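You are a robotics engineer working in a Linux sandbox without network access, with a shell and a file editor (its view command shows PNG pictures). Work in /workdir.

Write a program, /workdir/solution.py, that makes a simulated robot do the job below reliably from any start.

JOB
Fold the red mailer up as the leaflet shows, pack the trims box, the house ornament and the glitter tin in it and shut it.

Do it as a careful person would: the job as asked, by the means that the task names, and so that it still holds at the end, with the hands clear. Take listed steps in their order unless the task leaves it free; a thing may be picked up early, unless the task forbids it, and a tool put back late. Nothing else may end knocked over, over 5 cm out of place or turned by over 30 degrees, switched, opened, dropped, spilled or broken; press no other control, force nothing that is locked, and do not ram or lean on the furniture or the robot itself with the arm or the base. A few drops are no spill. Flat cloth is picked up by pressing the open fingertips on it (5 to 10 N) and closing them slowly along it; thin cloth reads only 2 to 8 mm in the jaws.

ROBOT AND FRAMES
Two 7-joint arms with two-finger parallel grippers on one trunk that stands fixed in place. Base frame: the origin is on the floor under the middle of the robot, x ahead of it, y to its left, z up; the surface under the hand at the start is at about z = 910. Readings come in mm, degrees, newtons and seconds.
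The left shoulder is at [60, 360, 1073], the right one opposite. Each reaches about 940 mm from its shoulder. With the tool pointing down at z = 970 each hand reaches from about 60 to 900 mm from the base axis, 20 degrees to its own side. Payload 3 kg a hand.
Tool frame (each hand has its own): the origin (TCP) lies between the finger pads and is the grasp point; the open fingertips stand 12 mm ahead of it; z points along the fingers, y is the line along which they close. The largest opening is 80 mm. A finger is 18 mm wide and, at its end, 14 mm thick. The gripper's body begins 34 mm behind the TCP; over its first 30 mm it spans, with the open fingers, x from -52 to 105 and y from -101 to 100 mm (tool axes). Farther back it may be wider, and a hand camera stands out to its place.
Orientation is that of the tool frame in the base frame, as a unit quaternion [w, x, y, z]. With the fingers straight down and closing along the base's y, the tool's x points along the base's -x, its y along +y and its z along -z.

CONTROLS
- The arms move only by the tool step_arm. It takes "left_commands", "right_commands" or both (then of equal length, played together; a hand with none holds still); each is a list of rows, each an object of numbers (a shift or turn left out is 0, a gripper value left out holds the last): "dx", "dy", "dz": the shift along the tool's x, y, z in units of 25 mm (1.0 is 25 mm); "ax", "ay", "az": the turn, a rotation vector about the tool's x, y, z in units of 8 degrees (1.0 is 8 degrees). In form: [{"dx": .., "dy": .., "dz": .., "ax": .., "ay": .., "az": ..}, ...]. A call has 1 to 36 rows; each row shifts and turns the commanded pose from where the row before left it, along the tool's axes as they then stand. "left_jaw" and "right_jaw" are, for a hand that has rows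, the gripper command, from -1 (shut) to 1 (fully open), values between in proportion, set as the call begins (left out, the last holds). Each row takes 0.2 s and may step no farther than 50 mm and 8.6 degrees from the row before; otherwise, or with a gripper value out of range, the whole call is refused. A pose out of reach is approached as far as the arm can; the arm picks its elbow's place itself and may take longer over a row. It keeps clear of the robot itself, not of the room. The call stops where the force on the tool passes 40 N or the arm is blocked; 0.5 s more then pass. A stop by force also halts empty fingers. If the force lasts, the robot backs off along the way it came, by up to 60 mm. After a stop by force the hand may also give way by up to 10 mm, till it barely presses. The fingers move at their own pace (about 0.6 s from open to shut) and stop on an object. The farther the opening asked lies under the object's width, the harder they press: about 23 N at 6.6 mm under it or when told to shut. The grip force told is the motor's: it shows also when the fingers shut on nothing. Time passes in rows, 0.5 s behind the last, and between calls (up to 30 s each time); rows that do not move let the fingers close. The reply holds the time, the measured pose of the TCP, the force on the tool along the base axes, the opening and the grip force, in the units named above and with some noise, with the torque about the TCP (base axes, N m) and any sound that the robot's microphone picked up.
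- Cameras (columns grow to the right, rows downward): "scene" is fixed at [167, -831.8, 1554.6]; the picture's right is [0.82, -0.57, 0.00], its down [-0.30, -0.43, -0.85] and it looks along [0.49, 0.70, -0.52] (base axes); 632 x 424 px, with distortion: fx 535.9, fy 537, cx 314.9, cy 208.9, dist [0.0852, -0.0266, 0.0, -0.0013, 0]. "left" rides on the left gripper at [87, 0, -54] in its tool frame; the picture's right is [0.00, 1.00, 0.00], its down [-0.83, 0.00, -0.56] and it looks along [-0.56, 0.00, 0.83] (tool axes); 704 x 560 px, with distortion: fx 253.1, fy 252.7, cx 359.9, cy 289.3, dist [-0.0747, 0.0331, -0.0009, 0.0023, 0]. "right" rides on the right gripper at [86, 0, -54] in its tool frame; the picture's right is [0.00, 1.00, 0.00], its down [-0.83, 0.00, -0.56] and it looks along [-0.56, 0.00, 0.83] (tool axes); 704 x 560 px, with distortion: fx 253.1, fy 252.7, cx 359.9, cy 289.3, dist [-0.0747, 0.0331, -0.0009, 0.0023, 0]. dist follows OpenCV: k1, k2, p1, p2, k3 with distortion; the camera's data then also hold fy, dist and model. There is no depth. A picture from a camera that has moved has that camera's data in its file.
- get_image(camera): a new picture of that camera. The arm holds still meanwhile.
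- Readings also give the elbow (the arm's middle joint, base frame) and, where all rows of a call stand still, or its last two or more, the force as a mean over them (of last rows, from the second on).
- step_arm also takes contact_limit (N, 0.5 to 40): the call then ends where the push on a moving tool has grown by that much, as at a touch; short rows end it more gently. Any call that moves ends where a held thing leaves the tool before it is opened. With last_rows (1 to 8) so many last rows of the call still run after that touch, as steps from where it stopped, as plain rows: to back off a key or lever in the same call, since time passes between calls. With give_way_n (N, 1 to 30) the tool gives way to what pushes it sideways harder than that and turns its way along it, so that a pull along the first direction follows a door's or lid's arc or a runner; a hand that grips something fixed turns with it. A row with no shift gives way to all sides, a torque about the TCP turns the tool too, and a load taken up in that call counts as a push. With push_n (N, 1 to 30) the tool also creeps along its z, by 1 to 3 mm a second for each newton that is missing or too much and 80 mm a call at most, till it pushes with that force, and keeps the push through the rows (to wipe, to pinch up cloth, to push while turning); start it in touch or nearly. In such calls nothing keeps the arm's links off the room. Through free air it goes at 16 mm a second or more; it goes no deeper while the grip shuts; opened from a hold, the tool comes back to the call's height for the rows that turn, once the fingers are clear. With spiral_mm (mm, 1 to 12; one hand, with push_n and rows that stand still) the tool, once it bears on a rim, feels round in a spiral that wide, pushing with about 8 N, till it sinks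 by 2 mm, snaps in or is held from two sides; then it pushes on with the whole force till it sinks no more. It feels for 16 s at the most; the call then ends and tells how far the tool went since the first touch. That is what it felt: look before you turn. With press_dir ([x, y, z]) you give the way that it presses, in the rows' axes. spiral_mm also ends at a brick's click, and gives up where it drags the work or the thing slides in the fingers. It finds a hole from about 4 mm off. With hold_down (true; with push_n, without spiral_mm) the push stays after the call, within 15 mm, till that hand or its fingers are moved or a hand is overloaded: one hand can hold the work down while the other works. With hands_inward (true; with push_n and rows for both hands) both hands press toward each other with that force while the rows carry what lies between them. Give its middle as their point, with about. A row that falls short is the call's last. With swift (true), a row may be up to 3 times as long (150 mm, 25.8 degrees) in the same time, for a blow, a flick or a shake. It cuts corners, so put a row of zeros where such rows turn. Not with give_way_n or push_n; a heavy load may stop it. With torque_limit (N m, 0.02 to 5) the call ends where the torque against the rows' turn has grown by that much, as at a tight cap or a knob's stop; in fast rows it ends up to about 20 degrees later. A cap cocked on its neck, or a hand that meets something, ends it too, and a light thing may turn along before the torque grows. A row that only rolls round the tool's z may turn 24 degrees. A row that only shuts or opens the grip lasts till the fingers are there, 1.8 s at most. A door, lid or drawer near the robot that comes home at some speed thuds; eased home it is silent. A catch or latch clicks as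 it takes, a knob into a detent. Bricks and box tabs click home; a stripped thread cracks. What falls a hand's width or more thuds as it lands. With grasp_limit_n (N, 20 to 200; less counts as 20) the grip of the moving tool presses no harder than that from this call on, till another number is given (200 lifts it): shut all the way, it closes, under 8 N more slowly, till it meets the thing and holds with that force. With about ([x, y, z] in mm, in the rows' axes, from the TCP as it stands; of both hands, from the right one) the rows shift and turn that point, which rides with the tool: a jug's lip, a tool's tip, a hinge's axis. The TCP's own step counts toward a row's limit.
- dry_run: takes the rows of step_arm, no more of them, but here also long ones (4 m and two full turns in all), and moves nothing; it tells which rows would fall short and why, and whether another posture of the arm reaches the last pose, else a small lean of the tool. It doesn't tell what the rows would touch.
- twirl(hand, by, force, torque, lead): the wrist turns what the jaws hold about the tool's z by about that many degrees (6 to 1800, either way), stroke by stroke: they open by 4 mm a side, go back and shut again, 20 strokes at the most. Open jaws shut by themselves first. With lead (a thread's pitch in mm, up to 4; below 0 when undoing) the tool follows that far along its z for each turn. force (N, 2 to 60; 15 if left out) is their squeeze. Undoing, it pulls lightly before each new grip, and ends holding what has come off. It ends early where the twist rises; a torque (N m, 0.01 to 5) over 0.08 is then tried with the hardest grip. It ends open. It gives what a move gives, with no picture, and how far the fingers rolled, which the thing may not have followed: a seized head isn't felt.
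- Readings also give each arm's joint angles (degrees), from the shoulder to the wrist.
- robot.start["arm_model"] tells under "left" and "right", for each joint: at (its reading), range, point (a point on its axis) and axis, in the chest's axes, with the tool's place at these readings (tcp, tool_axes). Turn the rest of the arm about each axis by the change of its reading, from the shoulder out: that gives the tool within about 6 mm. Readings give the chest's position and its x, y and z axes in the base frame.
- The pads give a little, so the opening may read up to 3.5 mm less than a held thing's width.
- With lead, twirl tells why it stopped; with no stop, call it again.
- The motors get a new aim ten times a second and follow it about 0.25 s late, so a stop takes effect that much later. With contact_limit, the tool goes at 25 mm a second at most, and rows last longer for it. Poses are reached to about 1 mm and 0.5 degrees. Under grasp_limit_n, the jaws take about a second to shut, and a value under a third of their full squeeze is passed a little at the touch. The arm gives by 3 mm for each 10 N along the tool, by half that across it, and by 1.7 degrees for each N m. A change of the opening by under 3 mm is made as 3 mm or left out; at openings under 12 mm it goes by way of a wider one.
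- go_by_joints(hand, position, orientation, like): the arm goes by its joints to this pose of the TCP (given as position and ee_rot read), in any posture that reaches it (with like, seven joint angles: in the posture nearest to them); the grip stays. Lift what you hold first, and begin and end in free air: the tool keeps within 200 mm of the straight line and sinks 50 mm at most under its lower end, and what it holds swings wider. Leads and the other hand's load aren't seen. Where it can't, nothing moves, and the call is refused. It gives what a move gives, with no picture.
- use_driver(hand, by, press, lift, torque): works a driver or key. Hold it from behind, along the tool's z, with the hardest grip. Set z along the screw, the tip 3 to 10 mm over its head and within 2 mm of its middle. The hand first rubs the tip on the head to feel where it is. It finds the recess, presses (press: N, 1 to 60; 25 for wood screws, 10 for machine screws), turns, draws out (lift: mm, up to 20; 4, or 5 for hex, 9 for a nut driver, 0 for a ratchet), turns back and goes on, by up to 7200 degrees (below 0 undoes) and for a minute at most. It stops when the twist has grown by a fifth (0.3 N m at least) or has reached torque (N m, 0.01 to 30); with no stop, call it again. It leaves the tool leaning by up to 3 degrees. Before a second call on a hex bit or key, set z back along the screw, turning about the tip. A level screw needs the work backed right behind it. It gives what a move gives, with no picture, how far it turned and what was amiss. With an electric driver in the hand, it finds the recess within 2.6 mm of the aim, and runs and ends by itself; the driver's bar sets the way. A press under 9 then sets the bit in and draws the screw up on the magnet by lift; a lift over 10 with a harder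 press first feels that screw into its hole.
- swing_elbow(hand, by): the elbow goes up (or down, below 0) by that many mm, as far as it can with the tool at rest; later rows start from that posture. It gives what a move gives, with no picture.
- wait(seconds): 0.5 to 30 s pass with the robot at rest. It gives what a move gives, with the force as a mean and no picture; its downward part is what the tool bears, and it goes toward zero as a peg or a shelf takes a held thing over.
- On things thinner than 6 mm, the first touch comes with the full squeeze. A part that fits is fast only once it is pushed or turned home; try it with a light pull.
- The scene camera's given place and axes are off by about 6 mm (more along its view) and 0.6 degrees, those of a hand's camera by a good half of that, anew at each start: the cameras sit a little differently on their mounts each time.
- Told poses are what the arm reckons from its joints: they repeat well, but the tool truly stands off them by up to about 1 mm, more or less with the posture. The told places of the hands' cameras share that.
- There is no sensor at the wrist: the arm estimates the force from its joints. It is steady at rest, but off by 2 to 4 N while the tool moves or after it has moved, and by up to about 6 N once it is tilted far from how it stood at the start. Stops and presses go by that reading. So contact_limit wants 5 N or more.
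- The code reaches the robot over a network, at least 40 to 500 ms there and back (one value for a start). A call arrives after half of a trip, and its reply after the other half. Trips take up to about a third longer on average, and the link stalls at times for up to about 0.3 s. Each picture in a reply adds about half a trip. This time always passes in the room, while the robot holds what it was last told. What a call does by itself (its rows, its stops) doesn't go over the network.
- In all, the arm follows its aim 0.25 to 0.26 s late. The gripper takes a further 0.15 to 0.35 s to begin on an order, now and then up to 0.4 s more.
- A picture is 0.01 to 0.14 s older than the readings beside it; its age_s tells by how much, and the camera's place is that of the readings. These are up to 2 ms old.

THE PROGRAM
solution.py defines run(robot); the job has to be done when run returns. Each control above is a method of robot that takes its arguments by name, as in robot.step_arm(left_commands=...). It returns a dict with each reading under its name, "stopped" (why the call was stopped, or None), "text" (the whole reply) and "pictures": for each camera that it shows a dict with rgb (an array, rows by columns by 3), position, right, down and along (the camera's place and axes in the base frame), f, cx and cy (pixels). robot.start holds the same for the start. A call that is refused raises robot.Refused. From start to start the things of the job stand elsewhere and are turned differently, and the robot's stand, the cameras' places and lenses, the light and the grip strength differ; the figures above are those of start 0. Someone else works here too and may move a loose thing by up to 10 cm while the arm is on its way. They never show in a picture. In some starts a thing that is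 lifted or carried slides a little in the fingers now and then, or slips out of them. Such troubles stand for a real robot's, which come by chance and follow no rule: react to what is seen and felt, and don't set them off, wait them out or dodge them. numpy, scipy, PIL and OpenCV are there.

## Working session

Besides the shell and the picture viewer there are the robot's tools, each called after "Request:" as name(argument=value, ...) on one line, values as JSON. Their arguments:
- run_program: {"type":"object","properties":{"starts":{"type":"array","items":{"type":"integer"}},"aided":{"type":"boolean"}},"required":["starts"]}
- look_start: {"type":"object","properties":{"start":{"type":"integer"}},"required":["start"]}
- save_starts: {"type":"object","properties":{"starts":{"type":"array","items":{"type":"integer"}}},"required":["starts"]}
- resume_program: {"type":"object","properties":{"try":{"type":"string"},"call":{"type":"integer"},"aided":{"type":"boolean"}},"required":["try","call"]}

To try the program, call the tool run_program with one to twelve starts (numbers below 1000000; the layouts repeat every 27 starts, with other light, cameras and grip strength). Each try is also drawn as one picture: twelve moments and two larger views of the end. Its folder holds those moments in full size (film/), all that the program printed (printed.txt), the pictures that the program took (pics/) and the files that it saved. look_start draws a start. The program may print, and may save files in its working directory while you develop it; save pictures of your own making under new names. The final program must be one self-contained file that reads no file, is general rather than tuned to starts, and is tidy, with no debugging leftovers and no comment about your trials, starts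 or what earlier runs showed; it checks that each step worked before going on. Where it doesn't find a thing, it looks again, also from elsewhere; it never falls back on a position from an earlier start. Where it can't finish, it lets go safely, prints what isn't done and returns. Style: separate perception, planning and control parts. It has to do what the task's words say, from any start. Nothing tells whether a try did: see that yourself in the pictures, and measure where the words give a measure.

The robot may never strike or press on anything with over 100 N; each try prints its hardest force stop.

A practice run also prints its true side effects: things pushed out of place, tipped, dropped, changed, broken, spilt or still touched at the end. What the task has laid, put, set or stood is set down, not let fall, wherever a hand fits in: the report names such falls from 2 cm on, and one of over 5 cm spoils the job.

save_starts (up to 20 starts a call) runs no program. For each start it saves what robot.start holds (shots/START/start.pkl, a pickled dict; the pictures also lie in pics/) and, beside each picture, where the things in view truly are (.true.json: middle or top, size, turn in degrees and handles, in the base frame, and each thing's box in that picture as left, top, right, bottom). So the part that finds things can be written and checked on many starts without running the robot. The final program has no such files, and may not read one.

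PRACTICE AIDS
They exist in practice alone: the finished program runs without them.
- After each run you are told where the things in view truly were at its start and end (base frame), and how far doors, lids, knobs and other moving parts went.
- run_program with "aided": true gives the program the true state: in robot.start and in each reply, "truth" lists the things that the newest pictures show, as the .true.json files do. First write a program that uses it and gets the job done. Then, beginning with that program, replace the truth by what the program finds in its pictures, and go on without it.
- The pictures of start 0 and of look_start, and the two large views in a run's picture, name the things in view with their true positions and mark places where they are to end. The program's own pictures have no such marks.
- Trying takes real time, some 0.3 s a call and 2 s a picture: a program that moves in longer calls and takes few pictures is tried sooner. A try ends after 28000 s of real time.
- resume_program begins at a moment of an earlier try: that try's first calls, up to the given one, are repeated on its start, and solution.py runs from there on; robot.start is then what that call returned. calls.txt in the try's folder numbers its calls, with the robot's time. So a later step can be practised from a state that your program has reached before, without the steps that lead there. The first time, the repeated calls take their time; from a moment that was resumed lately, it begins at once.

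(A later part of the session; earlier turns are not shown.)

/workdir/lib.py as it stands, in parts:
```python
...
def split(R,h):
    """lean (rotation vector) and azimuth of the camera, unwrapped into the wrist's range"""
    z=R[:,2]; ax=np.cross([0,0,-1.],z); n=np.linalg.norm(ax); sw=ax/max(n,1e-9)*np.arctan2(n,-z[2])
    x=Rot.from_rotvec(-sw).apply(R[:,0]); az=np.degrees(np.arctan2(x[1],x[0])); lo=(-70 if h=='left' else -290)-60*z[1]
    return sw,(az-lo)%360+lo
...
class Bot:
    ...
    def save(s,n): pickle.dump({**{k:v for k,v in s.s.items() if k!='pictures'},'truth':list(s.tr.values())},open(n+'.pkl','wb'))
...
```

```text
truly, at the end (base frame, mm): red mailer right wall top middle [571.0, 4.0, 980.0], turned to 86.3 degrees (shut 90.0, open 0.0); red mailer left wall top middle [572.0, 194.0, 980.0], turned to 89.9 degrees (shut 90.0, open 0.0); red mailer left front ear middle [541.0, 194.0, 944.0], turned to 89.5 degrees (shut 90.0, open 0.0); red mailer right lid wing middle [572.0, 12.0, 952.0], turned to 90.6 degrees (shut 90.0, open 0.0); red mailer left lid wing middle [573.0, 185.0, 952.0], turned to 92.5 degrees (shut 90.0, open 0.0); red mailer right outer wall middle [571.0, 1.0, 946.0], turned to 89.6 degrees (shut 90.0, open 0.0); red mailer left outer wall middle [572.0, 198.0, 946.0], turned to 89.6 degrees (shut 90.0, open 0.0); red mailer right inner wall middle [571.0, 8.0, 947.0], turned to 93.1 degrees (shut 90.0, open 0.0); red mailer left inner wall middle [572.0, 190.0, 946.0], turned to 89.5 degrees (shut 90.0, open 0.0); red mailer lid middle [571.0, 99.0, 977.0], turned to 91.5 degrees (shut 90.0, open 0.0); red mailer front wall middle [517.0, 99.0, 945.0], turned to 89.3 degrees (shut 90.0, open 0.0); red mailer tuck flap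 middle [520.0, 99.0, 944.0], turned to 88.1 degrees (shut 90.0, open 0.0); red mailer back wall middle [624.0, 99.0, 946.0], turned to 91.0 degrees (shut 90.0, open 0.0); window wall middle [492.0, -340.0, 949.0], turned -135.0 degrees; dishwasher tablet middle [670.0, 410.0, 917.0], turned -66.0 degrees; snowy tree middle [615.0, -307.0, 957.0], turned -90.0 degrees
truly, parts that move: red mailer front wall turns from 90 (shut) to 0 (open) degrees: 0 at the start, 0 to 146.8 on the way, 89.3 at the end; red mailer right inner wall turns from 90 (shut) to 0 (open) degrees: 0 at the start, 0 to 124.2 on the way, 93.1 at the end; red mailer left front ear turns from 90 (shut) to 0 (open) degrees: -0 at the start, -27.5 to 125.2 on the way, 89.5 at the end; red mailer right wall top turns from 90 (shut) to 0 (open) degrees: 0 at the start, -0.7 to 88.8 on the way, 86.3 at the end; red mailer right outer wall turns from 90 (shut) to 0 (open) degrees: -0 at the start, -0.7 to 90.5 on the way, 89.6 at the end; red mailer right back ear turns from 90 (shut) to 0 (open) degrees: 0 at the start, -21.8 to 131.8 on the way, 89.5 at the end; red mailer left outer wall turns from 90 (shut) to 0 (open) degrees: -0 at the start, -0.5 to 90.4 on the way, 89.6 at the end; red mailer left wall top turns from 90 (shut) to 0 (open) degrees: 0 at the start, 0 to 99 on the way, 89.9 at the end
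The mailer is folded, packed and shut.

start 211: the program ran to its end; ended at 980 s after 684 calls; force stops 0; side effects: none; picture: runs/170_start211/film.png
truly, at the start (base frame, mm): red mailer middle [647.0, -16.0, 911.0], turned 2.0 degrees; trims box middle [730.0, -216.0, 919.0], turned 93.0 degrees; red mailer inside top [647.0, -12.0, 913.0], turned 2.0 degrees; house ornament middle [531.0, -289.0, 919.0], turned -9.0 degrees; glitter tin middle [609.0, -327.0, 919.0], turned -101.0 degrees; red mailer back wall middle [644.0, 72.0, 911.0], turned to -0.0 degrees (shut 90.0, open 0.0); red mailer lid middle [641.0, 159.0, 911.0], turned to -0.0 degrees (shut 90.0, open 0.0); window wall middle [442.0, -440.0, 949.0], turned -135.0 degrees; red mailer left lid wing middle [529.0, 155.0, 911.0], turned to 0.0 degrees (shut 90.0, open 0.0); red mailer left back ear middle [525.0, 67.0, 911.0], turned to 0.0 degrees (shut 90.0, open 0.0); window wall middle [472.0, -470.0, 949.0], turned -135.0 degrees; red door gable middle [502.0, -500.0, 975.0], turned -135.0 degrees; red mailer tuck flap middle [639.0, 241.0, 911.0], turned to -0.0 degrees (shut 90.0, open 0.0); snowy tree middle [565.0, -407.0, 957.0], turned -90.0 degrees; red mailer left outer wall middle [515.0, -20.0, 911.0], turned to -0.0 degrees (shut 90.0, open 0.0); blue window gable middle [531.0, -530.0, 975.0], turned -135.0 degrees
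truly, at the end (base frame, mm): red mailer right wall top middle [567.0, -36.0, 980.0], turned to 87.5 degrees (shut 90.0, open 0.0); red mailer left wall top middle [564.0, 155.0, 980.0], turned to 89.8 degrees (shut 90.0, open 0.0); red mailer right front ear middle [536.0, -36.0, 944.0], turned to 89.5 degrees (shut 90.0, open 0.0); red mailer left front ear middle [533.0, 154.0, 944.0], turned to 89.5 degrees (shut 90.0, open 0.0); red mailer right lid wing middle [568.0, -28.0, 952.0], turned to 89.2 degrees (shut 90.0, open 0.0); red mailer left lid wing middle [565.0, 147.0, 953.0], turned to 89.8 degrees (shut 90.0, open 0.0); red mailer right outer wall middle [567.0, -39.0, 946.0], turned to 89.6 degrees (shut 90.0, open 0.0); red mailer left outer wall middle [564.0, 158.0, 946.0], turned to 89.6 degrees (shut 90.0, open 0.0); red mailer right inner wall middle [567.0, -32.0, 946.0], turned to 91.9 degrees (shut 90.0, open 0.0); red mailer left inner wall middle [564.0, 151.0, 946.0], turned to 89.6 degrees (shut 90.0, open 0.0); red mailer lid middle [566.0, 60.0, 978.0], turned to 91.0 degrees (shut 90.0, open 0.0); red mailer front wall middle [511.0, 59.0, 945.0], turned to 89.3 degrees (shut 90.0, open 0.0); red mailer tuck flap middle [514.0, 59.0, 945.0], turned to 88.7 degrees (shut 90.0, open 0.0); dishwasher tablet middle [621.0, 310.0, 917.0], turned -64.0 degrees; dishwasher tablet middle [635.0, 370.0, 917.0], turned -78.0 degrees; dishwasher program dial middle [453.0, 265.0, 797.0], turned to 0.0 degrees (shut 0.0, open 240.0)
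truly, parts that move: red mailer back wall turns from 90 (shut) to 0 (open) degrees: -0 at the start, -0.8 to 148.3 on the way, 91.1 at the end; red mailer lid turns from 90 (shut) to 0 (open) degrees: -0 at the start, -6.7 to 91 on the way, 91 at the end; red mailer left lid wing turns from 90 (shut) to 0 (open) degrees: 0 at the start, -1.2 to 170.1 on the way, 89.8 at the end; red mailer left back ear turns from 90 (shut) to 0 (open) degrees: 0 at the start, -26.4 to 135.1 on the way, 89.5 at the end; red mailer tuck flap turns from 90 (shut) to 0 (open) degrees: -0 at the start, -0 to 113.2 on the way, 88.7 at the end; red mailer left outer wall turns from 90 (shut) to 0 (open) degrees: -0 at the start, -0.7 to 90.4 on the way, 89.6 at the end; red mailer front wall turns from 90 (shut) to 0 (open) degrees: 0 at the start, 0 to 147.7 on the way, 89.3 at the end; red mailer left front ear turns from 90 (shut) to 0 (open) degrees: -0 at the start, -29.1 to 127.2 on the way, 89.5 at the end
The mailer is folded, packed and shut.

start 212: the program ran to its end; ended at 1141 s after 660 calls; force stops 0; side effects: none; picture: runs/170_start212/film.png
truly, at the start (base frame, mm): red mailer middle [628.0, 181.0, 911.0], turned -97.0 degrees; trims box middle [765.0, -149.0, 919.0], turned 122.0 degrees; red mailer inside top [632.0, 181.0, 913.0], turned -97.0 degrees; house ornament middle [514.0, -57.0, 919.0], turned -169.0 degrees; glitter tin middle [560.0, -164.0, 919.0], turned 8.0 degrees; red mailer front wall middle [541.0, 192.0, 911.0], turned to 0.0 degrees (shut 90.0, open 0.0); red mailer left front ear middle [557.0, 310.0, 911.0], turned to -0.0 degrees (shut 90.0, open 0.0); red mailer left outer wall middle [645.0, 313.0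, 911.0], turned to -0.0 degrees (shut 90.0, open 0.0); snowy tree middle [565.0, -257.0, 957.0], turned -90.0 degrees; red mailer left wall top middle [650.0, 350.0, 911.0], turned to 0.0 degrees (shut 90.0, open 0.0); red mailer back wall middle [715.0, 170.0, 911.0], turned to -0.0 degrees (shut 90.0, open 0.0); red mailer left back ear middle [729.0, 288.0, 911.0], turned to 0.0 degrees (shut 90.0, open 0.0); red mailer right front ear middle [527.0, 74.0, 911.0], turned to -0.0 degrees (shut 90.0, open 0.0); red mailer left inner wall middle [654.0, 386.0, 911.0], turned to 0.0 degrees (shut 90.0, open 0.0); snowy tree middle [618.0, -310.0, 957.0], turned -90.0 degrees; red door gable middle [502.0, -350.0, 975.0], turned -135.0 degrees
truly, at the end (base frame, mm): red mailer right wall top middle [562.0, 3.0, 980.0], turned to 88.3 degrees (shut 90.0, open 0.0); red mailer left wall top middle [561.0, 194.0, 980.0], turned to 89.2 degrees (shut 90.0, open 0.0); red mailer left front ear middle [531.0, 193.0, 944.0], turned to 89.5 degrees (shut 90.0, open 0.0); red mailer right lid wing middle [563.0, 12.0, 952.0], turned to 92.2 degrees (shut 90.0, open 0.0); red mailer right outer wall middle [562.0, 0.0, 946.0], turned to 89.6 degrees (shut 90.0, open 0.0); red mailer left lid wing middle [563.0, 184.0, 952.0], turned to 92.2 degrees (shut 90.0, open 0.0); red mailer right inner wall middle [562.0, 7.0, 946.0], turned to 91.1 degrees (shut 90.0, open 0.0); red mailer left outer wall middle [561.0, 197.0, 946.0], turned to 89.6 degrees (shut 90.0, open 0.0); red mailer left inner wall middle [561.0, 190.0, 946.0], turned to 90.2 degrees (shut 90.0, open 0.0); red mailer lid middle [562.0, 98.0, 977.0], turned to 91.5 degrees (shut 90.0, open 0.0); red mailer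 front wall middle [507.0, 98.0, 945.0], turned to 89.3 degrees (shut 90.0, open 0.0); window wall middle [442.0, -290.0, 949.0], turned -135.0 degrees; red mailer back wall middle [615.0, 98.0, 946.0], turned to 91.0 degrees (shut 90.0, open 0.0); snowy tree middle [565.0, -257.0, 957.0], turned -90.0 degrees; window wall middle [472.0, -320.0, 949.0], turned -135.0 degrees; red door gable middle [502.0, -350.0, 975.0], turned -135.0 degrees
truly, parts that move: red mailer front wall turns from 90 (shut) to 0 (open) degrees: 0 at the start, 0 to 147.4 on the way, 89.3 at the end; red mailer left front ear turns from 90 (shut) to 0 (open) degrees: -0 at the start, -27.9 to 124.4 on the way, 89.5 at the end; red mailer left outer wall turns from 90 (shut) to 0 (open) degrees: -0 at the start, -0 to 90.4 on the way, 89.6 at the end; red mailer left wall top turns from 90 (shut) to 0 (open) degrees: 0 at the start, 0 to 98.7 on the way, 89.2 at the end; red mailer back wall turns from 90 (shut) to 0 (open) degrees: -0 at the start, -0.1 to 148.4 on the way, 91 at the end; red mailer left back ear turns from 90 (shut) to 0 (open) degrees: 0 at the start, -27.4 to 133.7 on the way, 89.5 at the end; red mailer right front ear turns from 90 (shut) to 0 (open) degrees: -0 at the start, -27.9 to 127.2 on the way, 89.5 at the end; red mailer left inner wall turns from 90 (shut) to 0 (open) degrees: 0 at the start, 0 to 106.2 on the way, 90.2 at the end
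The mailer is folded, packed and shut.

start 213: the program ran to its end; ended at 1089 s after 753 calls; force stops 0; side effects: none; picture: runs/170_start213/film.png
truly, at the start (base frame, mm): red mailer middle [682.0, 165.0, 911.0], turned 37.0 degrees; trims box middle [817.0, -158.0, 919.0], turned 36.0 degrees; red mailer inside top [679.0, 169.0, 913.0], turned 37.0 degrees; house ornament middle [577.0, -154.0, 919.0], turned 165.0 degrees; glitter tin middle [672.0, -57.0, 919.0], turned 79.0 degrees; window wall middle [492.0, -290.0, 949.0], turned -135.0 degrees; window wall middle [522.0, -320.0, 949.0], turned -135.0 degrees; red door gable middle [552.0, -350.0, 975.0], turned -135.0 degrees; snowy tree middle [615.0, -257.0, 957.0], turned -90.0 degrees; red mailer left lid wing middle [488.0, 238.0, 911.0], turned to 0.0 degrees (shut 90.0, open 0.0); red mailer lid middle [578.0, 305.0, 911.0], turned to -0.0 degrees (shut 90.0, open 0.0); red mailer left back ear middle [535.0, 164.0, 911.0], turned to 0.0 degrees (shut 90.0, open 0.0); red mailer tuck flap middle [528.0, 372.0, 911.0], turned to -0.0 degrees (shut 90.0, open 0.0); red mailer back wall middle [629.0, 236.0, 911.0], turned to -0.0 degrees (shut 90.0, open 0.0); blue window gable middle [581.0, -380.0, 975.0], turned -135.0 degrees; wall holder middle [537.0, -335.0, 919.0], turned -135.0 degrees
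truly, at the end (base frame, mm): red mailer right wall top middle [577.0, 5.0, 980.0], turned to 87.0 degrees (shut 90.0, open 0.0); red mailer left wall top middle [575.0, 195.0, 979.0], turned to 90.7 degrees (shut 90.0, open 0.0); red mailer right front ear middle [546.0, 5.0, 944.0], turned to 89.5 degrees (shut 90.0, open 0.0); red mailer left front ear middle [544.0, 195.0, 944.0], turned to 89.5 degrees (shut 90.0, open 0.0); red mailer right lid wing middle [578.0, 13.0, 952.0], turned to 90.2 degrees (shut 90.0, open 0.0); red mailer left lid wing middle [576.0, 187.0, 953.0], turned to 89.9 degrees (shut 90.0, open 0.0); red mailer right outer wall middle [577.0, 2.0, 946.0], turned to 89.6 degrees (shut 90.0, open 0.0); red mailer left outer wall middle [574.0, 199.0, 946.0], turned to 89.6 degrees (shut 90.0, open 0.0); red mailer right inner wall middle [577.0, 9.0, 946.0], turned to 92.4 degrees (shut 90.0, open 0.0); red mailer left inner wall middle [575.0, 192.0, 946.0], turned to 88.7 degrees (shut 90.0, open 0.0); red mailer lid middle [576.0, 100.0, 978.0], turned to 91.0 degrees (shut 90.0, open 0.0); red mailer front wall middle [521.0, 99.0, 945.0], turned to 89.3 degrees (shut 90.0, open 0.0); red mailer tuck flap middle [524.0, 100.0, 945.0], turned to 88.7 degrees (shut 90.0, open 0.0); window wall middle [492.0, -290.0, 949.0], turned -135.0 degrees; snowy tree middle [615.0, -257.0, 957.0], turned -90.0 degrees; window wall middle [522.0, -320.0, 949.0], turned -135.0 degrees
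truly, parts that move: red mailer left lid wing turns from 90 (shut) to 0 (open) degrees: 0 at the start, -0.3 to 169.9 on the way, 89.9 at the end; red mailer lid turns from 90 (shut) to 0 (open) degrees: -0 at the start, -6.7 to 91 on the way, 91 at the end; red mailer left back ear turns from 90 (shut) to 0 (open) degrees: 0 at the start, -23.8 to 133 on the way, 89.5 at the end; red mailer tuck flap turns from 90 (shut) to 0 (open) degrees: -0 at the start, -0 to 111.6 on the way, 88.7 at the end; red mailer back wall turns from 90 (shut) to 0 (open) degrees: -0 at the start, -0.6 to 147.4 on the way, 91.1 at the end; red mailer left front ear turns from 90 (shut) to 0 (open) degrees: -0 at the start, -31.8 to 123.7 on the way, 89.5 at the end; red mailer right lid wing turns from 90 (shut) to 0 (open) degrees: 0 at the start, -0.9 to 170.2 on the way, 90.2 at the end; red mailer left outer wall turns from 90 (shut) to 0 (open) degrees: -0 at the start, -1.1 to 90.3 on the way, 89.6 at the end
The mailer is folded, packed and shut.
```

```bash
cd /workdir; cat > t57.py <<'EOF'
import sys,glob,numpy as np,cv2
from PIL import Image
ims=[]
for d in sorted(glob.glob('runs/%s_start*'%sys.argv[1])):
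    P=sorted([p for p in glob.glob(d+'/pics/*left.png')],key=lambda p:int(p.split('/')[-1].split('_')[0]))
    a=np.array(Image.open(P[-2]).convert('RGB')); b=np.array(Image.open(P[-3]).convert('RGB')); c=np.array(Image.open(P[-1]).convert('RGB'))
    im=np.hstack([cv2.resize(x[0:450,100:600],(278,250)) for x in (b,c)]); im=np.uint8(np.clip(im*1.3,0,255)); cv2.putText(im,d[-3:],(3,18),0,0.6,(255,255,0),2); ims.append(im)
while len(ims)%3: ims.append(ims[0]*0)
Image.fromarray(np.vstack([np.hstack(ims[i:i+3]) for i in range(0,len(ims),3)])).save('view/m.png')
EOF
python t57.py 170
```

```text
(no output)
```

View /workdir/view/m.png

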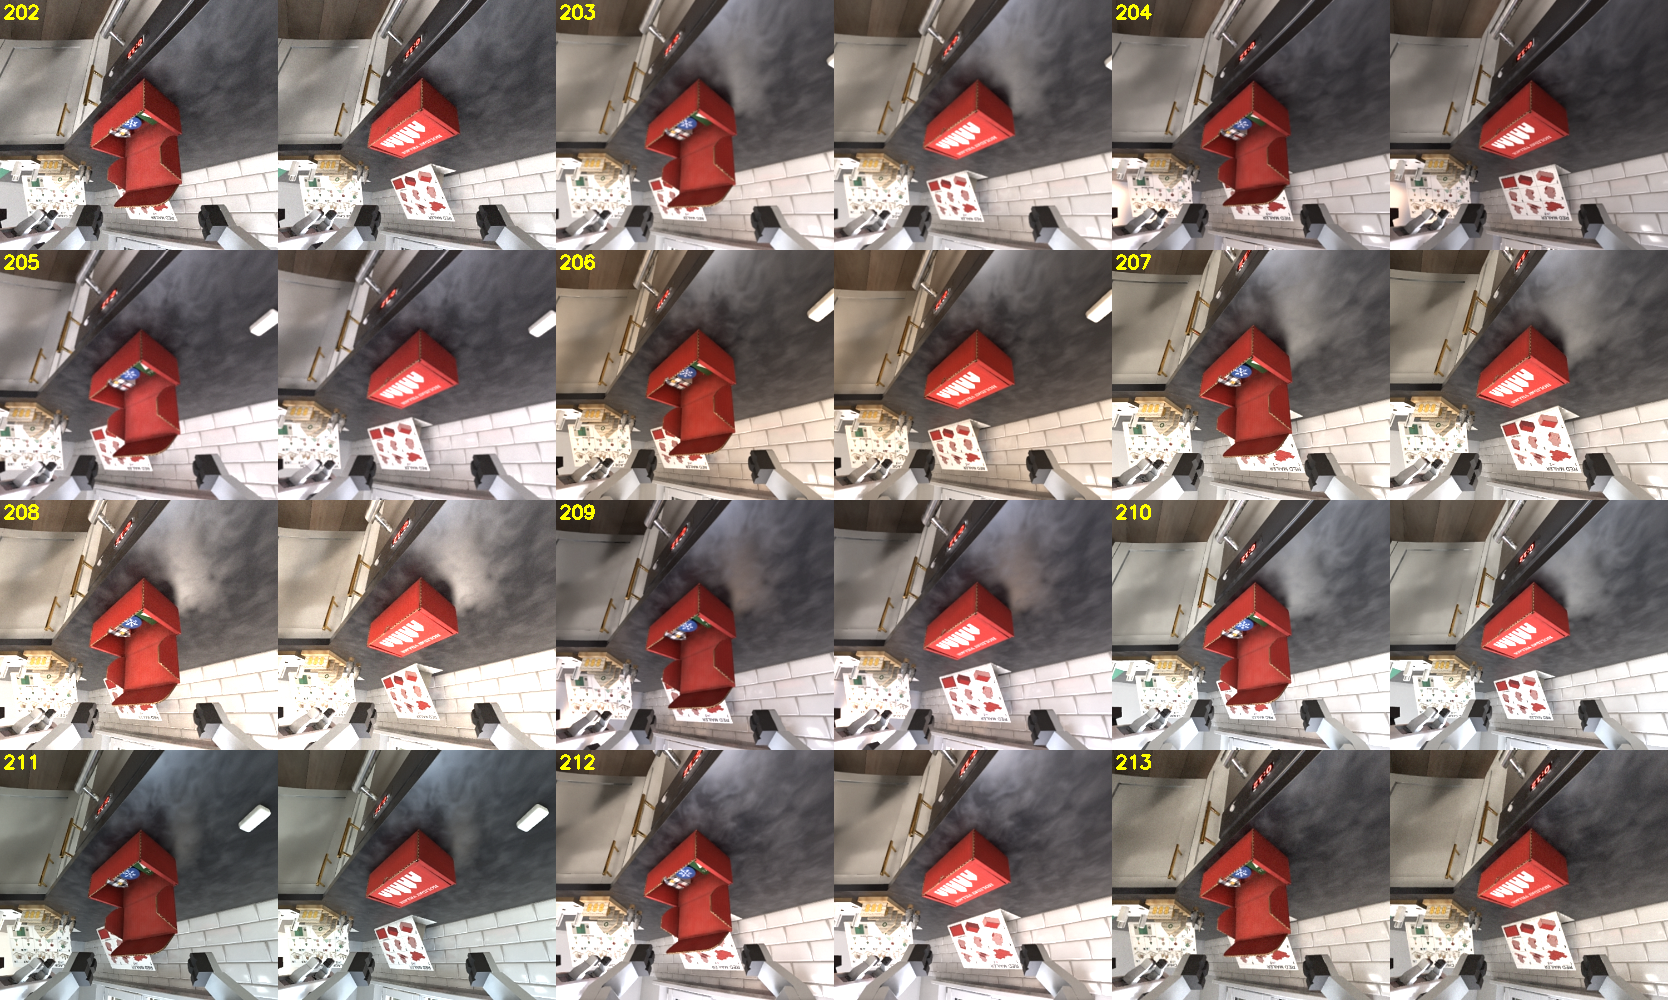

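View /workdir/runs/170_start208/film.png

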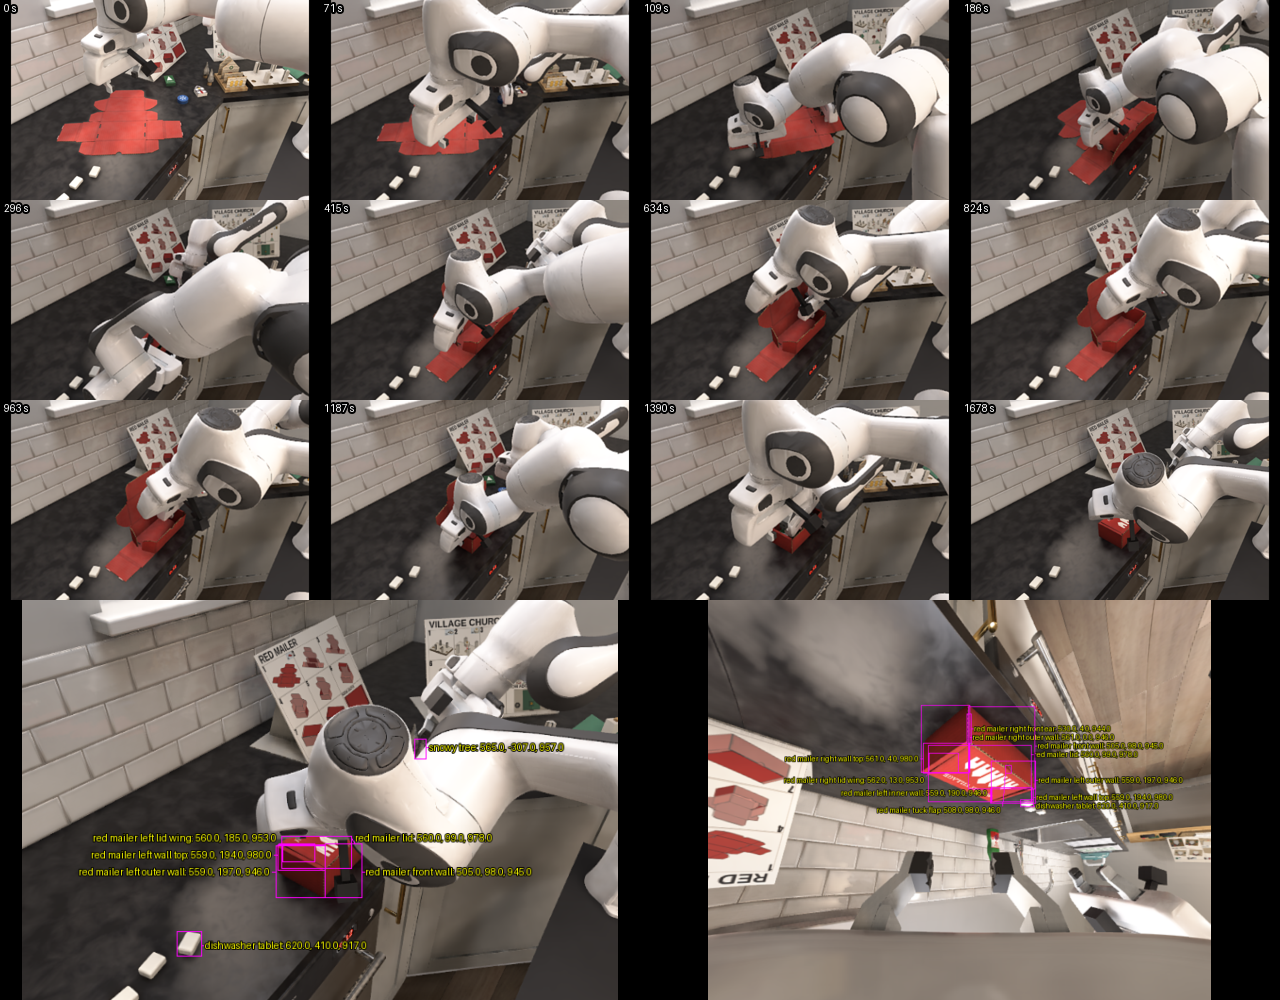

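```bash
cd /workdir; cp -r src src_bak17; cmp solution.py main_v170.py; sed -n 1,30p solution.py; grep -n -i "trial\|earlier\|debug\|todo\|practice\| start [0-9]" solution.py; awk 'length>120' solution.py; python - <<'EOF'
import ast,re
s=open('/workdir/solution.py').read(); t=ast.parse(s)
names=[n.name for n in ast.walk(t) if isinstance(n,(ast.FunctionDef,ast.ClassDef))]+[x.id for n in t.body if isinstance(n,ast.Assign) for g in n.targets for x in ast.walk(g) if isinstance(x,ast.Name)]
print('unused:',[n for n in names if len(re.findall(r'\b'+n+r'\b',s))<2])
EOF
grep -n "^# [A-Z]" solution.py; wc -l solution.py
```

```text
"""Fold a roll-end mailer, pack three things in it and shut it, with two arms.

Lengths are in mm, angles in degrees, poses are 4 x 4 matrices. The mailer's frame has its origin
under the middle of the base panel, with u (x) to the right, v (y) toward the lid and z up.
The parts of this file: models, perception, planning, control and the job's steps.
"""
import itertools
import re
from contextlib import suppress
from functools import partial

import cv2
import numpy as np
from scipy import ndimage
from scipy.spatial.transform import Rotation

SIDES = {"right": 1, "left": -1}


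class Trouble(Exception):
    """A step did not go as planned."""


# =================================================================================================
# Models: poses, the mailer, the things and the hand
# =================================================================================================

def sin(angle):
    return np.sin(np.radians(angle))

unused: ['run', '__call__']
25:# Models: poses, the mailer, the things and the hand
226:# Perception
945:# Planning: tool poses in the mailer's frame, written for the right hand and the right side
1141:# Planning: room for the work, for sliding the blank and for moving the things
1490:# Control
1706:# The job
2604 solution.py
```

Request:
run_program(starts=[214,215,216,217,218,219,220,221,222,223,224,228])

```text
start 214: the program ran to its end; ended at 1104 s after 670 calls; force stops 1, the hardest at 40 N; side effects: none; picture: runs/171_start214/film.png
truly, at the start (base frame, mm): red mailer middle [532.0, 155.0, 911.0], turned -90.0 degrees; trims box middle [792.0, -54.0, 919.0], turned -21.0 degrees; red mailer inside top [536.0, 155.0, 913.0], turned -90.0 degrees; house ornament middle [600.0, -149.0, 919.0], turned -112.0 degrees; glitter tin middle [696.0, -150.0, 919.0], turned 128.0 degrees; window wall middle [442.0, -290.0, 949.0], turned -135.0 degrees; snowy tree middle [565.0, -257.0, 957.0], turned -90.0 degrees; red door gable middle [502.0, -350.0, 975.0], turned -135.0 degrees; window wall middle [472.0, -320.0, 949.0], turned -135.0 degrees; red mailer front wall middle [444.0, 156.0, 911.0], turned to -0.0 degrees (shut 90.0, open 0.0); red mailer left outer wall middle [533.0, 288.0, 911.0], turned to -0.0 degrees (shut 90.0, open 0.0); red mailer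 left front ear middle [446.0, 274.0, 911.0], turned to -0.0 degrees (shut 90.0, open 0.0); blue window gable middle [531.0, -380.0, 975.0], turned -135.0 degrees; snowy tree middle [618.0, -310.0, 957.0], turned -90.0 degrees; red mailer right inner wall middle [531.0, -51.0, 911.0], turned to 0.0 degrees (shut 90.0, open 0.0); red mailer left wall top middle [533.0, 325.0, 911.0], turned to 0.0 degrees (shut 90.0, open 0.0)
truly, at the end (base frame, mm): red mailer right wall top middle [561.0, 1.0, 980.0], turned to 88.5 degrees (shut 90.0, open 0.0); red mailer left wall top middle [560.0, 192.0, 980.0], turned to 90.1 degrees (shut 90.0, open 0.0); red mailer right front ear middle [531.0, 1.0, 944.0], turned to 89.5 degrees (shut 90.0, open 0.0); red mailer left front ear middle [530.0, 191.0, 944.0], turned to 89.5 degrees (shut 90.0, open 0.0); red mailer right lid wing middle [563.0, 10.0, 952.0], turned to 91.4 degrees (shut 90.0, open 0.0); red mailer right outer wall middle [561.0, -2.0, 946.0], turned to 89.6 degrees (shut 90.0, open 0.0); red mailer left lid wing middle [562.0, 183.0, 952.0], turned to 90.8 degrees (shut 90.0, open 0.0); red mailer right inner wall middle [561.0, 5.0, 946.0], turned to 90.8 degrees (shut 90.0, open 0.0); red mailer left outer wall middle [560.0, 195.0, 946.0], turned to 89.6 degrees (shut 90.0, open 0.0); red mailer left inner wall middle [560.0, 188.0, 946.0], turned to 89.3 degrees (shut 90.0, open 0.0); red mailer lid middle [561.0, 96.0, 977.0], turned to 91.3 degrees (shut 90.0, open 0.0); red mailer front wall middle [506.0, 96.0, 945.0], turned to 89.3 degrees (shut 90.0, open 0.0); window wall middle [442.0, -290.0, 949.0], turned -135.0 degrees; snowy tree middle [565.0, -257.0, 957.0], turned -90.0 degrees; window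 wall middle [472.0, -320.0, 949.0], turned -135.0 degrees; red door gable middle [502.0, -350.0, 975.0], turned -135.0 degrees
truly, parts that move: red mailer front wall turns from 90 (shut) to 0 (open) degrees: -0 at the start, -0 to 147.5 on the way, 89.3 at the end; red mailer left outer wall turns from 90 (shut) to 0 (open) degrees: -0 at the start, -0 to 90.3 on the way, 89.6 at the end; red mailer left front ear turns from 90 (shut) to 0 (open) degrees: -0 at the start, -28 to 124.9 on the way, 89.5 at the end; red mailer right inner wall turns from 90 (shut) to 0 (open) degrees: 0 at the start, 0 to 110.5 on the way, 90.8 at the end; red mailer left wall top turns from 90 (shut) to 0 (open) degrees: 0 at the start, -0.1 to 99.3 on the way, 90.1 at the end; red mailer right outer wall turns from 90 (shut) to 0 (open) degrees: -0 at the start, -1.8 to 90.4 on the way, 89.6 at the end; red mailer right wall top turns from 90 (shut) to 0 (open) degrees: 0 at the start, -0.6 to 98.7 on the way, 88.5 at the end; red mailer right back ear turns from 90 (shut) to 0 (open) degrees: 0 at the start, -26.4 to 135.5 on the way, 89.5 at the end
The mailer is folded, packed and shut.

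start 215: the program ran to its end; ended at 899 s after 619 calls; force stops 0; side effects: none; picture: runs/171_start215/film.png
truly, at the start (base frame, mm): red mailer middle [614.0, 129.0, 911.0], turned -149.0 degrees; trims box middle [603.0, -234.0, 919.0], turned 175.0 degrees; red mailer inside top [616.0, 125.0, 913.0], turned -149.0 degrees; house ornament middle [493.0, -201.0, 919.0], turned 75.0 degrees; glitter tin middle [701.0, -198.0, 919.0], turned -92.0 degrees; red mailer right front ear middle [467.0, 142.0, 911.0], turned to -0.0 degrees (shut 90.0, open 0.0); snowy tree middle [515.0, -357.0, 957.0], turned -90.0 degrees; red mailer right outer wall middle [500.0, 61.0, 911.0], turned to -0.0 degrees (shut 90.0, open 0.0); red mailer right wall top middle [468.0, 41.0, 911.0], turned to -0.0 degrees (shut 90.0, open 0.0); red mailer right inner wall middle [437.0, 22.0, 911.0], turned to 0.0 degrees (shut 90.0, open 0.0); snowy tree middle [568.0, -410.0, 957.0], turned -90.0 degrees; red mailer front wall middle [569.0, 204.0, 911.0], turned to 0.0 degrees (shut 90.0, open 0.0); red door gable middle [452.0, -450.0, 975.0], turned -135.0 degrees; window wall middle [392.0, -390.0, 949.0], turned -135.0 degrees; window wall middle [422.0, -420.0, 949.0], turned -135.0 degrees; red mailer right back ear middle [556.0, -7.0, 911.0], turned to 0.0 degrees (shut 90.0, open 0.0)
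truly, at the end (base frame, mm): red mailer right wall top middle [534.0, 5.0, 980.0], turned to 88.5 degrees (shut 90.0, open 0.0); red mailer left wall top middle [528.0, 196.0, 980.0], turned to 88.8 degrees (shut 90.0, open 0.0); red mailer left front ear middle [497.0, 194.0, 944.0], turned to 89.5 degrees (shut 90.0, open 0.0); red mailer right lid wing middle [535.0, 14.0, 952.0], turned to 90.2 degrees (shut 90.0, open 0.0); red mailer right outer wall middle [534.0, 2.0, 946.0], turned to 89.6 degrees (shut 90.0, open 0.0); red mailer left lid wing middle [530.0, 187.0, 952.0], turned to 90.1 degrees (shut 90.0, open 0.0); red mailer right inner wall middle [534.0, 9.0, 946.0], turned to 90.9 degrees (shut 90.0, open 0.0); red mailer left outer wall middle [528.0, 199.0, 946.0], turned to 89.6 degrees (shut 90.0, open 0.0); red mailer left inner wall middle [528.0, 192.0, 946.0], turned to 90.6 degrees (shut 90.0, open 0.0); red mailer lid middle [531.0, 100.0, 977.0], turned to 91.4 degrees (shut 90.0, open 0.0); red mailer front wall middle [476.0, 99.0, 945.0], turned to 89.3 degrees (shut 90.0, open 0.0); dishwasher tablet middle [571.0, 363.0, 917.0], turned -66.0 degrees; dishwasher tablet middle [585.0, 420.0, 917.0], turned -78.0 degrees; dishwasher tablet middle [570.0, 480.0, 917.0], turned -90.0 degrees; dishwasher program dial middle [403.0, 315.0, 797.0], turned to 0.0 degrees (shut 0.0, open 240.0); dishwasher start button middle [412.0, 32.0, 791.0], slid to -0.0 (shut 0.0, open 2.0)
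truly, parts that move: red mailer right front ear turns from 90 (shut) to 0 (open) degrees: -0 at the start, -31.8 to 122.2 on the way, 89.5 at the end; red mailer right outer wall turns from 90 (shut) to 0 (open) degrees: -0 at the start, -1.7 to 90.4 on the way, 89.6 at the end; red mailer right wall top turns from 90 (shut) to 0 (open) degrees: -0 at the start, -0.4 to 98.6 on the way, 88.5 at the end; red mailer right inner wall turns from 90 (shut) to 0 (open) degrees: 0 at the start, 0 to 110 on the way, 90.9 at the end; red mailer front wall turns from 90 (shut) to 0 (open) degrees: 0 at the start, 0 to 148.4 on the way, 89.3 at the end; red mailer right back ear turns from 90 (shut) to 0 (open) degrees: 0 at the start, -33.9 to 135.1 on the way, 89.5 at the end; red mailer right lid wing turns from 90 (shut) to 0 (open) degrees: 0 at the start, -1.3 to 170.2 on the way, 90.2 at the end; red mailer left front ear turns from 90 (shut) to 0 (open) degrees: -0 at the start, -31.8 to 123.2 on the way, 89.5 at the end
The mailer is folded, packed and shut.

start 216: the program ran to its end; ended at 986 s after 615 calls; force stops 0; side effects: none; picture: runs/171_start216/film.png
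truly, at the start (base frame, mm): red mailer middle [593.0, 109.0, 911.0], turned -66.0 degrees; trims box middle [669.0, -227.0, 919.0], turned 82.0 degrees; red mailer inside top [596.0, 110.0, 913.0], turned -66.0 degrees; house ornament middle [480.0, -78.0, 919.0], turned -33.0 degrees; glitter tin middle [473.0, -224.0, 919.0], turned 100.0 degrees; red mailer left back ear middle [624.0, 252.0, 911.0], turned to 0.0 degrees (shut 90.0, open 0.0); red mailer back wall middle [674.0, 144.0, 911.0], turned to -0.0 degrees (shut 90.0, open 0.0); red mailer left outer wall middle [540.0, 230.0, 911.0], turned to -0.0 degrees (shut 90.0, open 0.0); red mailer left lid wing middle [707.0, 281.0, 911.0], turned to 0.0 degrees (shut 90.0, open 0.0); snowy tree middle [568.0, -360.0, 957.0], turned -90.0 degrees; red mailer lid middle [753.0, 179.0, 911.0], turned to -0.0 degrees (shut 90.0, open 0.0); red mailer left wall top middle [524.0, 264.0, 911.0], turned to 0.0 degrees (shut 90.0, open 0.0); snowy tree middle [515.0, -307.0, 957.0], turned -90.0 degrees; red mailer left inner wall middle [510.0, 298.0, 911.0], turned to 0.0 degrees (shut 90.0, open 0.0); blue window gable middle [481.0, -430.0, 975.0], turned -135.0 degrees; red door gable middle [452.0, -400.0, 975.0], turned -135.0 degrees
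truly, at the end (base frame, mm): red mailer right wall top middle [518.0, 3.0, 980.0], turned to 88.5 degrees (shut 90.0, open 0.0); red mailer left wall top middle [518.0, 194.0, 979.0], turned to 90.5 degrees (shut 90.0, open 0.0); red mailer left front ear middle [487.0, 194.0, 944.0], turned to 89.5 degrees (shut 90.0, open 0.0); red mailer right lid wing middle [519.0, 12.0, 953.0], turned to 91.1 degrees (shut 90.0, open 0.0); red mailer left lid wing middle [519.0, 185.0, 953.0], turned to 91.0 degrees (shut 90.0, open 0.0); red mailer right outer wall middle [518.0, 0.0, 946.0], turned to 89.6 degrees (shut 90.0, open 0.0); red mailer left outer wall middle [518.0, 197.0, 946.0], turned to 89.6 degrees (shut 90.0, open 0.0); red mailer right inner wall middle [518.0, 7.0, 946.0], turned to 90.9 degrees (shut 90.0, open 0.0); red mailer left inner wall middle [518.0, 190.0, 946.0], turned to 88.9 degrees (shut 90.0, open 0.0); red mailer lid middle [518.0, 99.0, 978.0], turned to 90.7 degrees (shut 90.0, open 0.0); red mailer front wall middle [463.0, 99.0, 945.0], turned to 89.2 degrees (shut 90.0, open 0.0); red mailer tuck flap middle [466.0, 99.0, 946.0], turned to 89.0 degrees (shut 90.0, open 0.0); red mailer back wall middle [571.0, 99.0, 946.0], turned to 91.1 degrees (shut 90.0, open 0.0); dishwasher tablet middle [570.0, 410.0, 917.0], turned -66.0 degrees; window wall middle [392.0, -340.0, 949.0], turned -135.0 degrees; snowy tree middle [515.0, -307.0, 957.0], turned -90.0 degrees
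truly, parts that move: red mailer left back ear turns from 90 (shut) to 0 (open) degrees: 0 at the start, -28.9 to 132.6 on the way, 89.5 at the end; red mailer back wall turns from 90 (shut) to 0 (open) degrees: -0 at the start, -0.1 to 149.1 on the way, 91.1 at the end; red mailer left outer wall turns from 90 (shut) to 0 (open) degrees: -0 at the start, -0 to 90.4 on the way, 89.6 at the end; red mailer left lid wing turns from 90 (shut) to 0 (open) degrees: 0 at the start, -0.5 to 171 on the way, 91 at the end; red mailer lid turns from 90 (shut) to 0 (open) degrees: -0 at the start, -6.9 to 90.7 on the way, 90.7 at the end; red mailer left wall top turns from 90 (shut) to 0 (open) degrees: 0 at the start, 0 to 99.2 on the way, 90.5 at the end; red mailer left inner wall turns from 90 (shut) to 0 (open) degrees: 0 at the start, -0.1 to 105.2 on the way, 88.9 at the end; red mailer right outer wall turns from 90 (shut) to 0 (open) degrees: -0 at the start, -2 to 90.4 on the way, 89.6 at the end
The mailer is folded, packed and shut.

start 217: the program ran to its end; ended at 1108 s after 642 calls; force stops 0; side effects: none; picture: runs/171_start217/film.png
truly, at the start (base frame, mm): red mailer middle [615.0, 42.0, 911.0], turned -70.0 degrees; trims box middle [830.0, -233.0, 919.0], turned 9.0 degrees; red mailer inside top [619.0, 43.0, 913.0], turned -70.0 degrees; house ornament middle [814.0, -134.0, 919.0], turned -63.0 degrees; glitter tin middle [602.0, -238.0, 919.0], turned 59.0 degrees; red mailer left front ear middle [493.0, 123.0, 911.0], turned to -0.0 degrees (shut 90.0, open 0.0); red mailer left outer wall middle [569.0, 166.0, 911.0], turned to -0.0 degrees (shut 90.0, open 0.0); red mailer left wall top middle [556.0,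 201.0, 911.0], turned to 0.0 degrees (shut 90.0, open 0.0); red mailer left inner wall middle [543.0, 236.0, 911.0], turned to 0.0 degrees (shut 90.0, open 0.0); window wall middle [492.0, -440.0, 949.0], turned -135.0 degrees; snowy tree middle [615.0, -407.0, 957.0], turned -90.0 degrees; red mailer front wall middle [533.0, 11.0, 911.0], turned to -0.0 degrees (shut 90.0, open 0.0); window wall middle [522.0, -470.0, 949.0], turned -135.0 degrees; red mailer left back ear middle [655.0, 183.0, 911.0], turned to 0.0 degrees (shut 90.0, open 0.0); red door gable middle [552.0, -500.0, 975.0], turned -135.0 degrees; snowy tree middle [668.0, -460.0, 957.0], turned -90.0 degrees
truly, at the end (base frame, mm): red mailer right wall top middle [569.0, -37.0, 980.0], turned to 88.6 degrees (shut 90.0, open 0.0); red mailer left wall top middle [571.0, 154.0, 980.0], turned to 89.3 degrees (shut 90.0, open 0.0); red mailer left front ear middle [540.0, 154.0, 944.0], turned to 89.5 degrees (shut 90.0, open 0.0); red mailer right lid wing middle [570.0, -28.0, 953.0], turned to 91.8 degrees (shut 90.0, open 0.0); red mailer right outer wall middle [569.0, -40.0, 946.0], turned to 89.6 degrees (shut 90.0, open 0.0); red mailer left lid wing middle [572.0, 145.0, 953.0], turned to 91.6 degrees (shut 90.0, open 0.0); red mailer right inner wall middle [569.0, -33.0, 946.0], turned to 90.8 degrees (shut 90.0, open 0.0); red mailer left outer wall middle [571.0, 157.0, 946.0], turned to 89.6 degrees (shut 90.0, open 0.0); red mailer left inner wall middle [571.0, 150.0, 946.0], turned to 90.1 degrees (shut 90.0, open 0.0); red mailer lid middle [570.0, 59.0, 978.0], turned to 90.9 degrees (shut 90.0, open 0.0); red mailer front wall middle [515.0, 59.0, 945.0], turned to 89.2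 degrees (shut 90.0, open 0.0); red mailer tuck flap middle [518.0, 59.0, 945.0], turned to 88.7 degrees (shut 90.0, open 0.0); dishwasher tablet middle [670.0, 310.0, 917.0], turned -66.0 degrees; dishwasher tablet middle [685.0, 370.0, 917.0], turned -78.0 degrees; dishwasher program dial middle [503.0, 265.0, 797.0], turned to 0.0 degrees (shut 0.0, open 240.0); dishwasher start button middle [512.0, -18.0, 791.0], slid to -0.0 (shut 0.0, open 2.0)
truly, parts that move: red mailer left front ear turns from 90 (shut) to 0 (open) degrees: -0 at the start, -27.9 to 124.6 on the way, 89.5 at the end; red mailer left outer wall turns from 90 (shut) to 0 (open) degrees: -0 at the start, -0.1 to 90.4 on the way, 89.6 at the end; red mailer left wall top turns from 90 (shut) to 0 (open) degrees: 0 at the start, 0 to 98.9 on the way, 89.3 at the end; red mailer left inner wall turns from 90 (shut) to 0 (open) degrees: 0 at the start, -0.1 to 111.3 on the way, 90.1 at the end; red mailer front wall turns from 90 (shut) to 0 (open) degrees: -0 at the start, -0 to 147.2 on the way, 89.2 at the end; red mailer left back ear turns from 90 (shut) to 0 (open) degrees: 0 at the start, -24.1 to 133.1 on the way, 89.5 at the end; red mailer right outer wall turns from 90 (shut) to 0 (open) degrees: -0 at the start, -1.4 to 90.3 on the way, 89.6 at the end; red mailer right front ear turns from 90 (shut) to 0 (open) degrees: -0 at the start, -27.9 to 123 on the way, 89.5 at the end
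The mailer is folded, packed and shut.

start 218: the program ran to its end; ended at 1010 s after 663 calls; force stops 0; side effects: none; picture: runs/171_start218/film.png
truly, at the start (base frame, mm): red mailer middle [630.0, 126.0, 911.0], turned -92.0 degrees; trims box middle [798.0, -95.0, 919.0], turned 25.0 degrees; red mailer inside top [634.0, 126.0, 913.0], turned -92.0 degrees; house ornament middle [500.0, -160.0, 919.0], turned -166.0 degrees; glitter tin middle [640.0, -185.0, 919.0], turned -36.0 degrees; red mailer left front ear middle [546.0, 248.0, 911.0], turned to -0.0 degrees (shut 90.0, open 0.0); red mailer left outer wall middle [633.0, 259.0, 911.0], turned to -0.0 degrees (shut 90.0, open 0.0); red mailer left wall top middle [634.0, 296.0, 911.0], turned to 0.0 degrees (shut 90.0, open 0.0); red mailer left inner wall middle [636.0, 333.0, 911.0], turned to 0.0 degrees (shut 90.0, open 0.0); red mailer front wall middle [542.0, 129.0, 911.0], turned to 0.0 degrees (shut 90.0, open 0.0); red mailer left back ear middle [720.0, 243.0, 911.0], turned to 0.0 degrees (shut 90.0, open 0.0); red door gable middle [502.0, -350.0, 975.0], turned -135.0 degrees; blue window gable middle [531.0, -380.0, 975.0], turned -135.0 degrees; window wall middle [472.0, -320.0, 949.0], turned -135.0 degrees; window wall middle [442.0, -290.0, 949.0], turned -135.0 degrees; snowy tree middle [565.0, -257.0, 957.0], turned -90.0 degrees
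truly, at the end (base frame, mm): red mailer right wall top middle [560.0, 6.0, 980.0], turned to 88.6 degrees (shut 90.0, open 0.0); red mailer left wall top middle [560.0, 196.0, 979.0], turned to 90.5 degrees (shut 90.0, open 0.0); red mailer right front ear middle [529.0, 6.0, 944.0], turned to 89.5 degrees (shut 90.0, open 0.0); red mailer left front ear middle [529.0, 196.0, 944.0], turned to 89.5 degrees (shut 90.0, open 0.0); red mailer right lid wing middle [561.0, 14.0, 953.0], turned to 89.3 degrees (shut 90.0, open 0.0); red mailer left lid wing middle [561.0, 188.0, 953.0], turned to 90.9 degrees (shut 90.0, open 0.0); red mailer right outer wall middle [560.0, 3.0, 946.0], turned to 89.6 degrees (shut 90.0, open 0.0); red mailer left outer wall middle [560.0, 200.0, 946.0], turned to 89.6 degrees (shut 90.0, open 0.0); red mailer right inner wall middle [560.0, 10.0, 946.0], turned to 90.8 degrees (shut 90.0, open 0.0); red mailer left inner wall middle [560.0, 193.0, 946.0], turned to 88.9 degrees (shut 90.0, open 0.0); red mailer lid middle [560.0, 101.0, 978.0], turned to 90.6 degrees (shut 90.0, open 0.0); red mailer front wall middle [505.0, 101.0, 945.0], turned to 89.2 degrees (shut 90.0, open 0.0); red mailer tuck flap middle [508.0, 101.0, 946.0], turned to 89.1 degrees (shut 90.0, open 0.0); window wall middle [442.0, -290.0, 949.0], turned -135.0 degrees; snowy tree middle [565.0, -257.0, 957.0], turned -90.0 degrees; window wall middle [472.0, -320.0, 949.0], turned -135.0 degrees
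truly, parts that move: red mailer left front ear turns from 90 (shut) to 0 (open) degrees: -0 at the start, -33.5 to 127.9 on the way, 89.5 at the end; red mailer left outer wall turns from 90 (shut) to 0 (open) degrees: -0 at the start, -0.1 to 90.3 on the way, 89.6 at the end; red mailer left wall top turns from 90 (shut) to 0 (open) degrees: 0 at the start, -0.1 to 98.7 on the way, 90.5 at the end; red mailer left inner wall turns from 90 (shut) to 0 (open) degrees: 0 at the start, 0 to 106.7 on the way, 88.9 at the end; red mailer front wall turns from 90 (shut) to 0 (open) degrees: 0 at the start, 0 to 148.8 on the way, 89.2 at the end; red mailer left back ear turns from 90 (shut) to 0 (open) degrees: 0 at the start, -22.7 to 135.1 on the way, 89.5 at the end; red mailer right wall top turns from 90 (shut) to 0 (open) degrees: 0 at the start, -0.3 to 99.2 on the way, 88.6 at the end; red mailer right outer wall turns from 90 (shut) to 0 (open) degrees: -0 at the start, -1.1 to 90.4 on the way, 89.6 at the end
The mailer is folded, packed and shut.

start 219: the program ran to its end; ended at 1163 s after 686 calls; force stops 0; side effects: none; picture: runs/171_start219/film.png
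truly, at the start (base frame, mm): red mailer middle [544.0, 33.0, 911.0], turned -87.0 degrees; trims box middle [801.0, -124.0, 919.0], turned 152.0 degrees; red mailer inside top [548.0, 33.0, 913.0], turned -87.0 degrees; house ornament middle [611.0, -285.0, 919.0], turned -99.0 degrees; glitter tin middle [794.0, -245.0, 919.0], turned 31.0 degrees; window wall middle [442.0, -390.0, 949.0], turned -135.0 degrees; red door gable middle [502.0, -450.0, 975.0], turned -135.0 degrees; window wall middle [472.0, -420.0, 949.0], turned -135.0 degrees; snowy tree middle [565.0, -357.0, 957.0], turned -90.0 degrees; blue window gable middle [531.0, -480.0, 975.0], turned -135.0 degrees; wall holder middle [487.0, -435.0, 919.0], turned -135.0 degrees; red mailer left outer wall middle [538.0, 165.0, 911.0], turned to -0.0 degrees (shut 90.0, open 0.0); red mailer front wall middle [457.0, 28.0, 911.0], turned to -0.0 degrees (shut 90.0, open 0.0); snowy tree middle [618.0, -410.0, 957.0], turned -90.0 degrees; red mailer left front ear middle [452.0, 147.0, 911.0], turned to -0.0 degrees (shut 90.0, open 0.0); red mailer back wall middle [632.0, 37.0, 911.0], turned to -0.0 degrees (shut 90.0, open 0.0)
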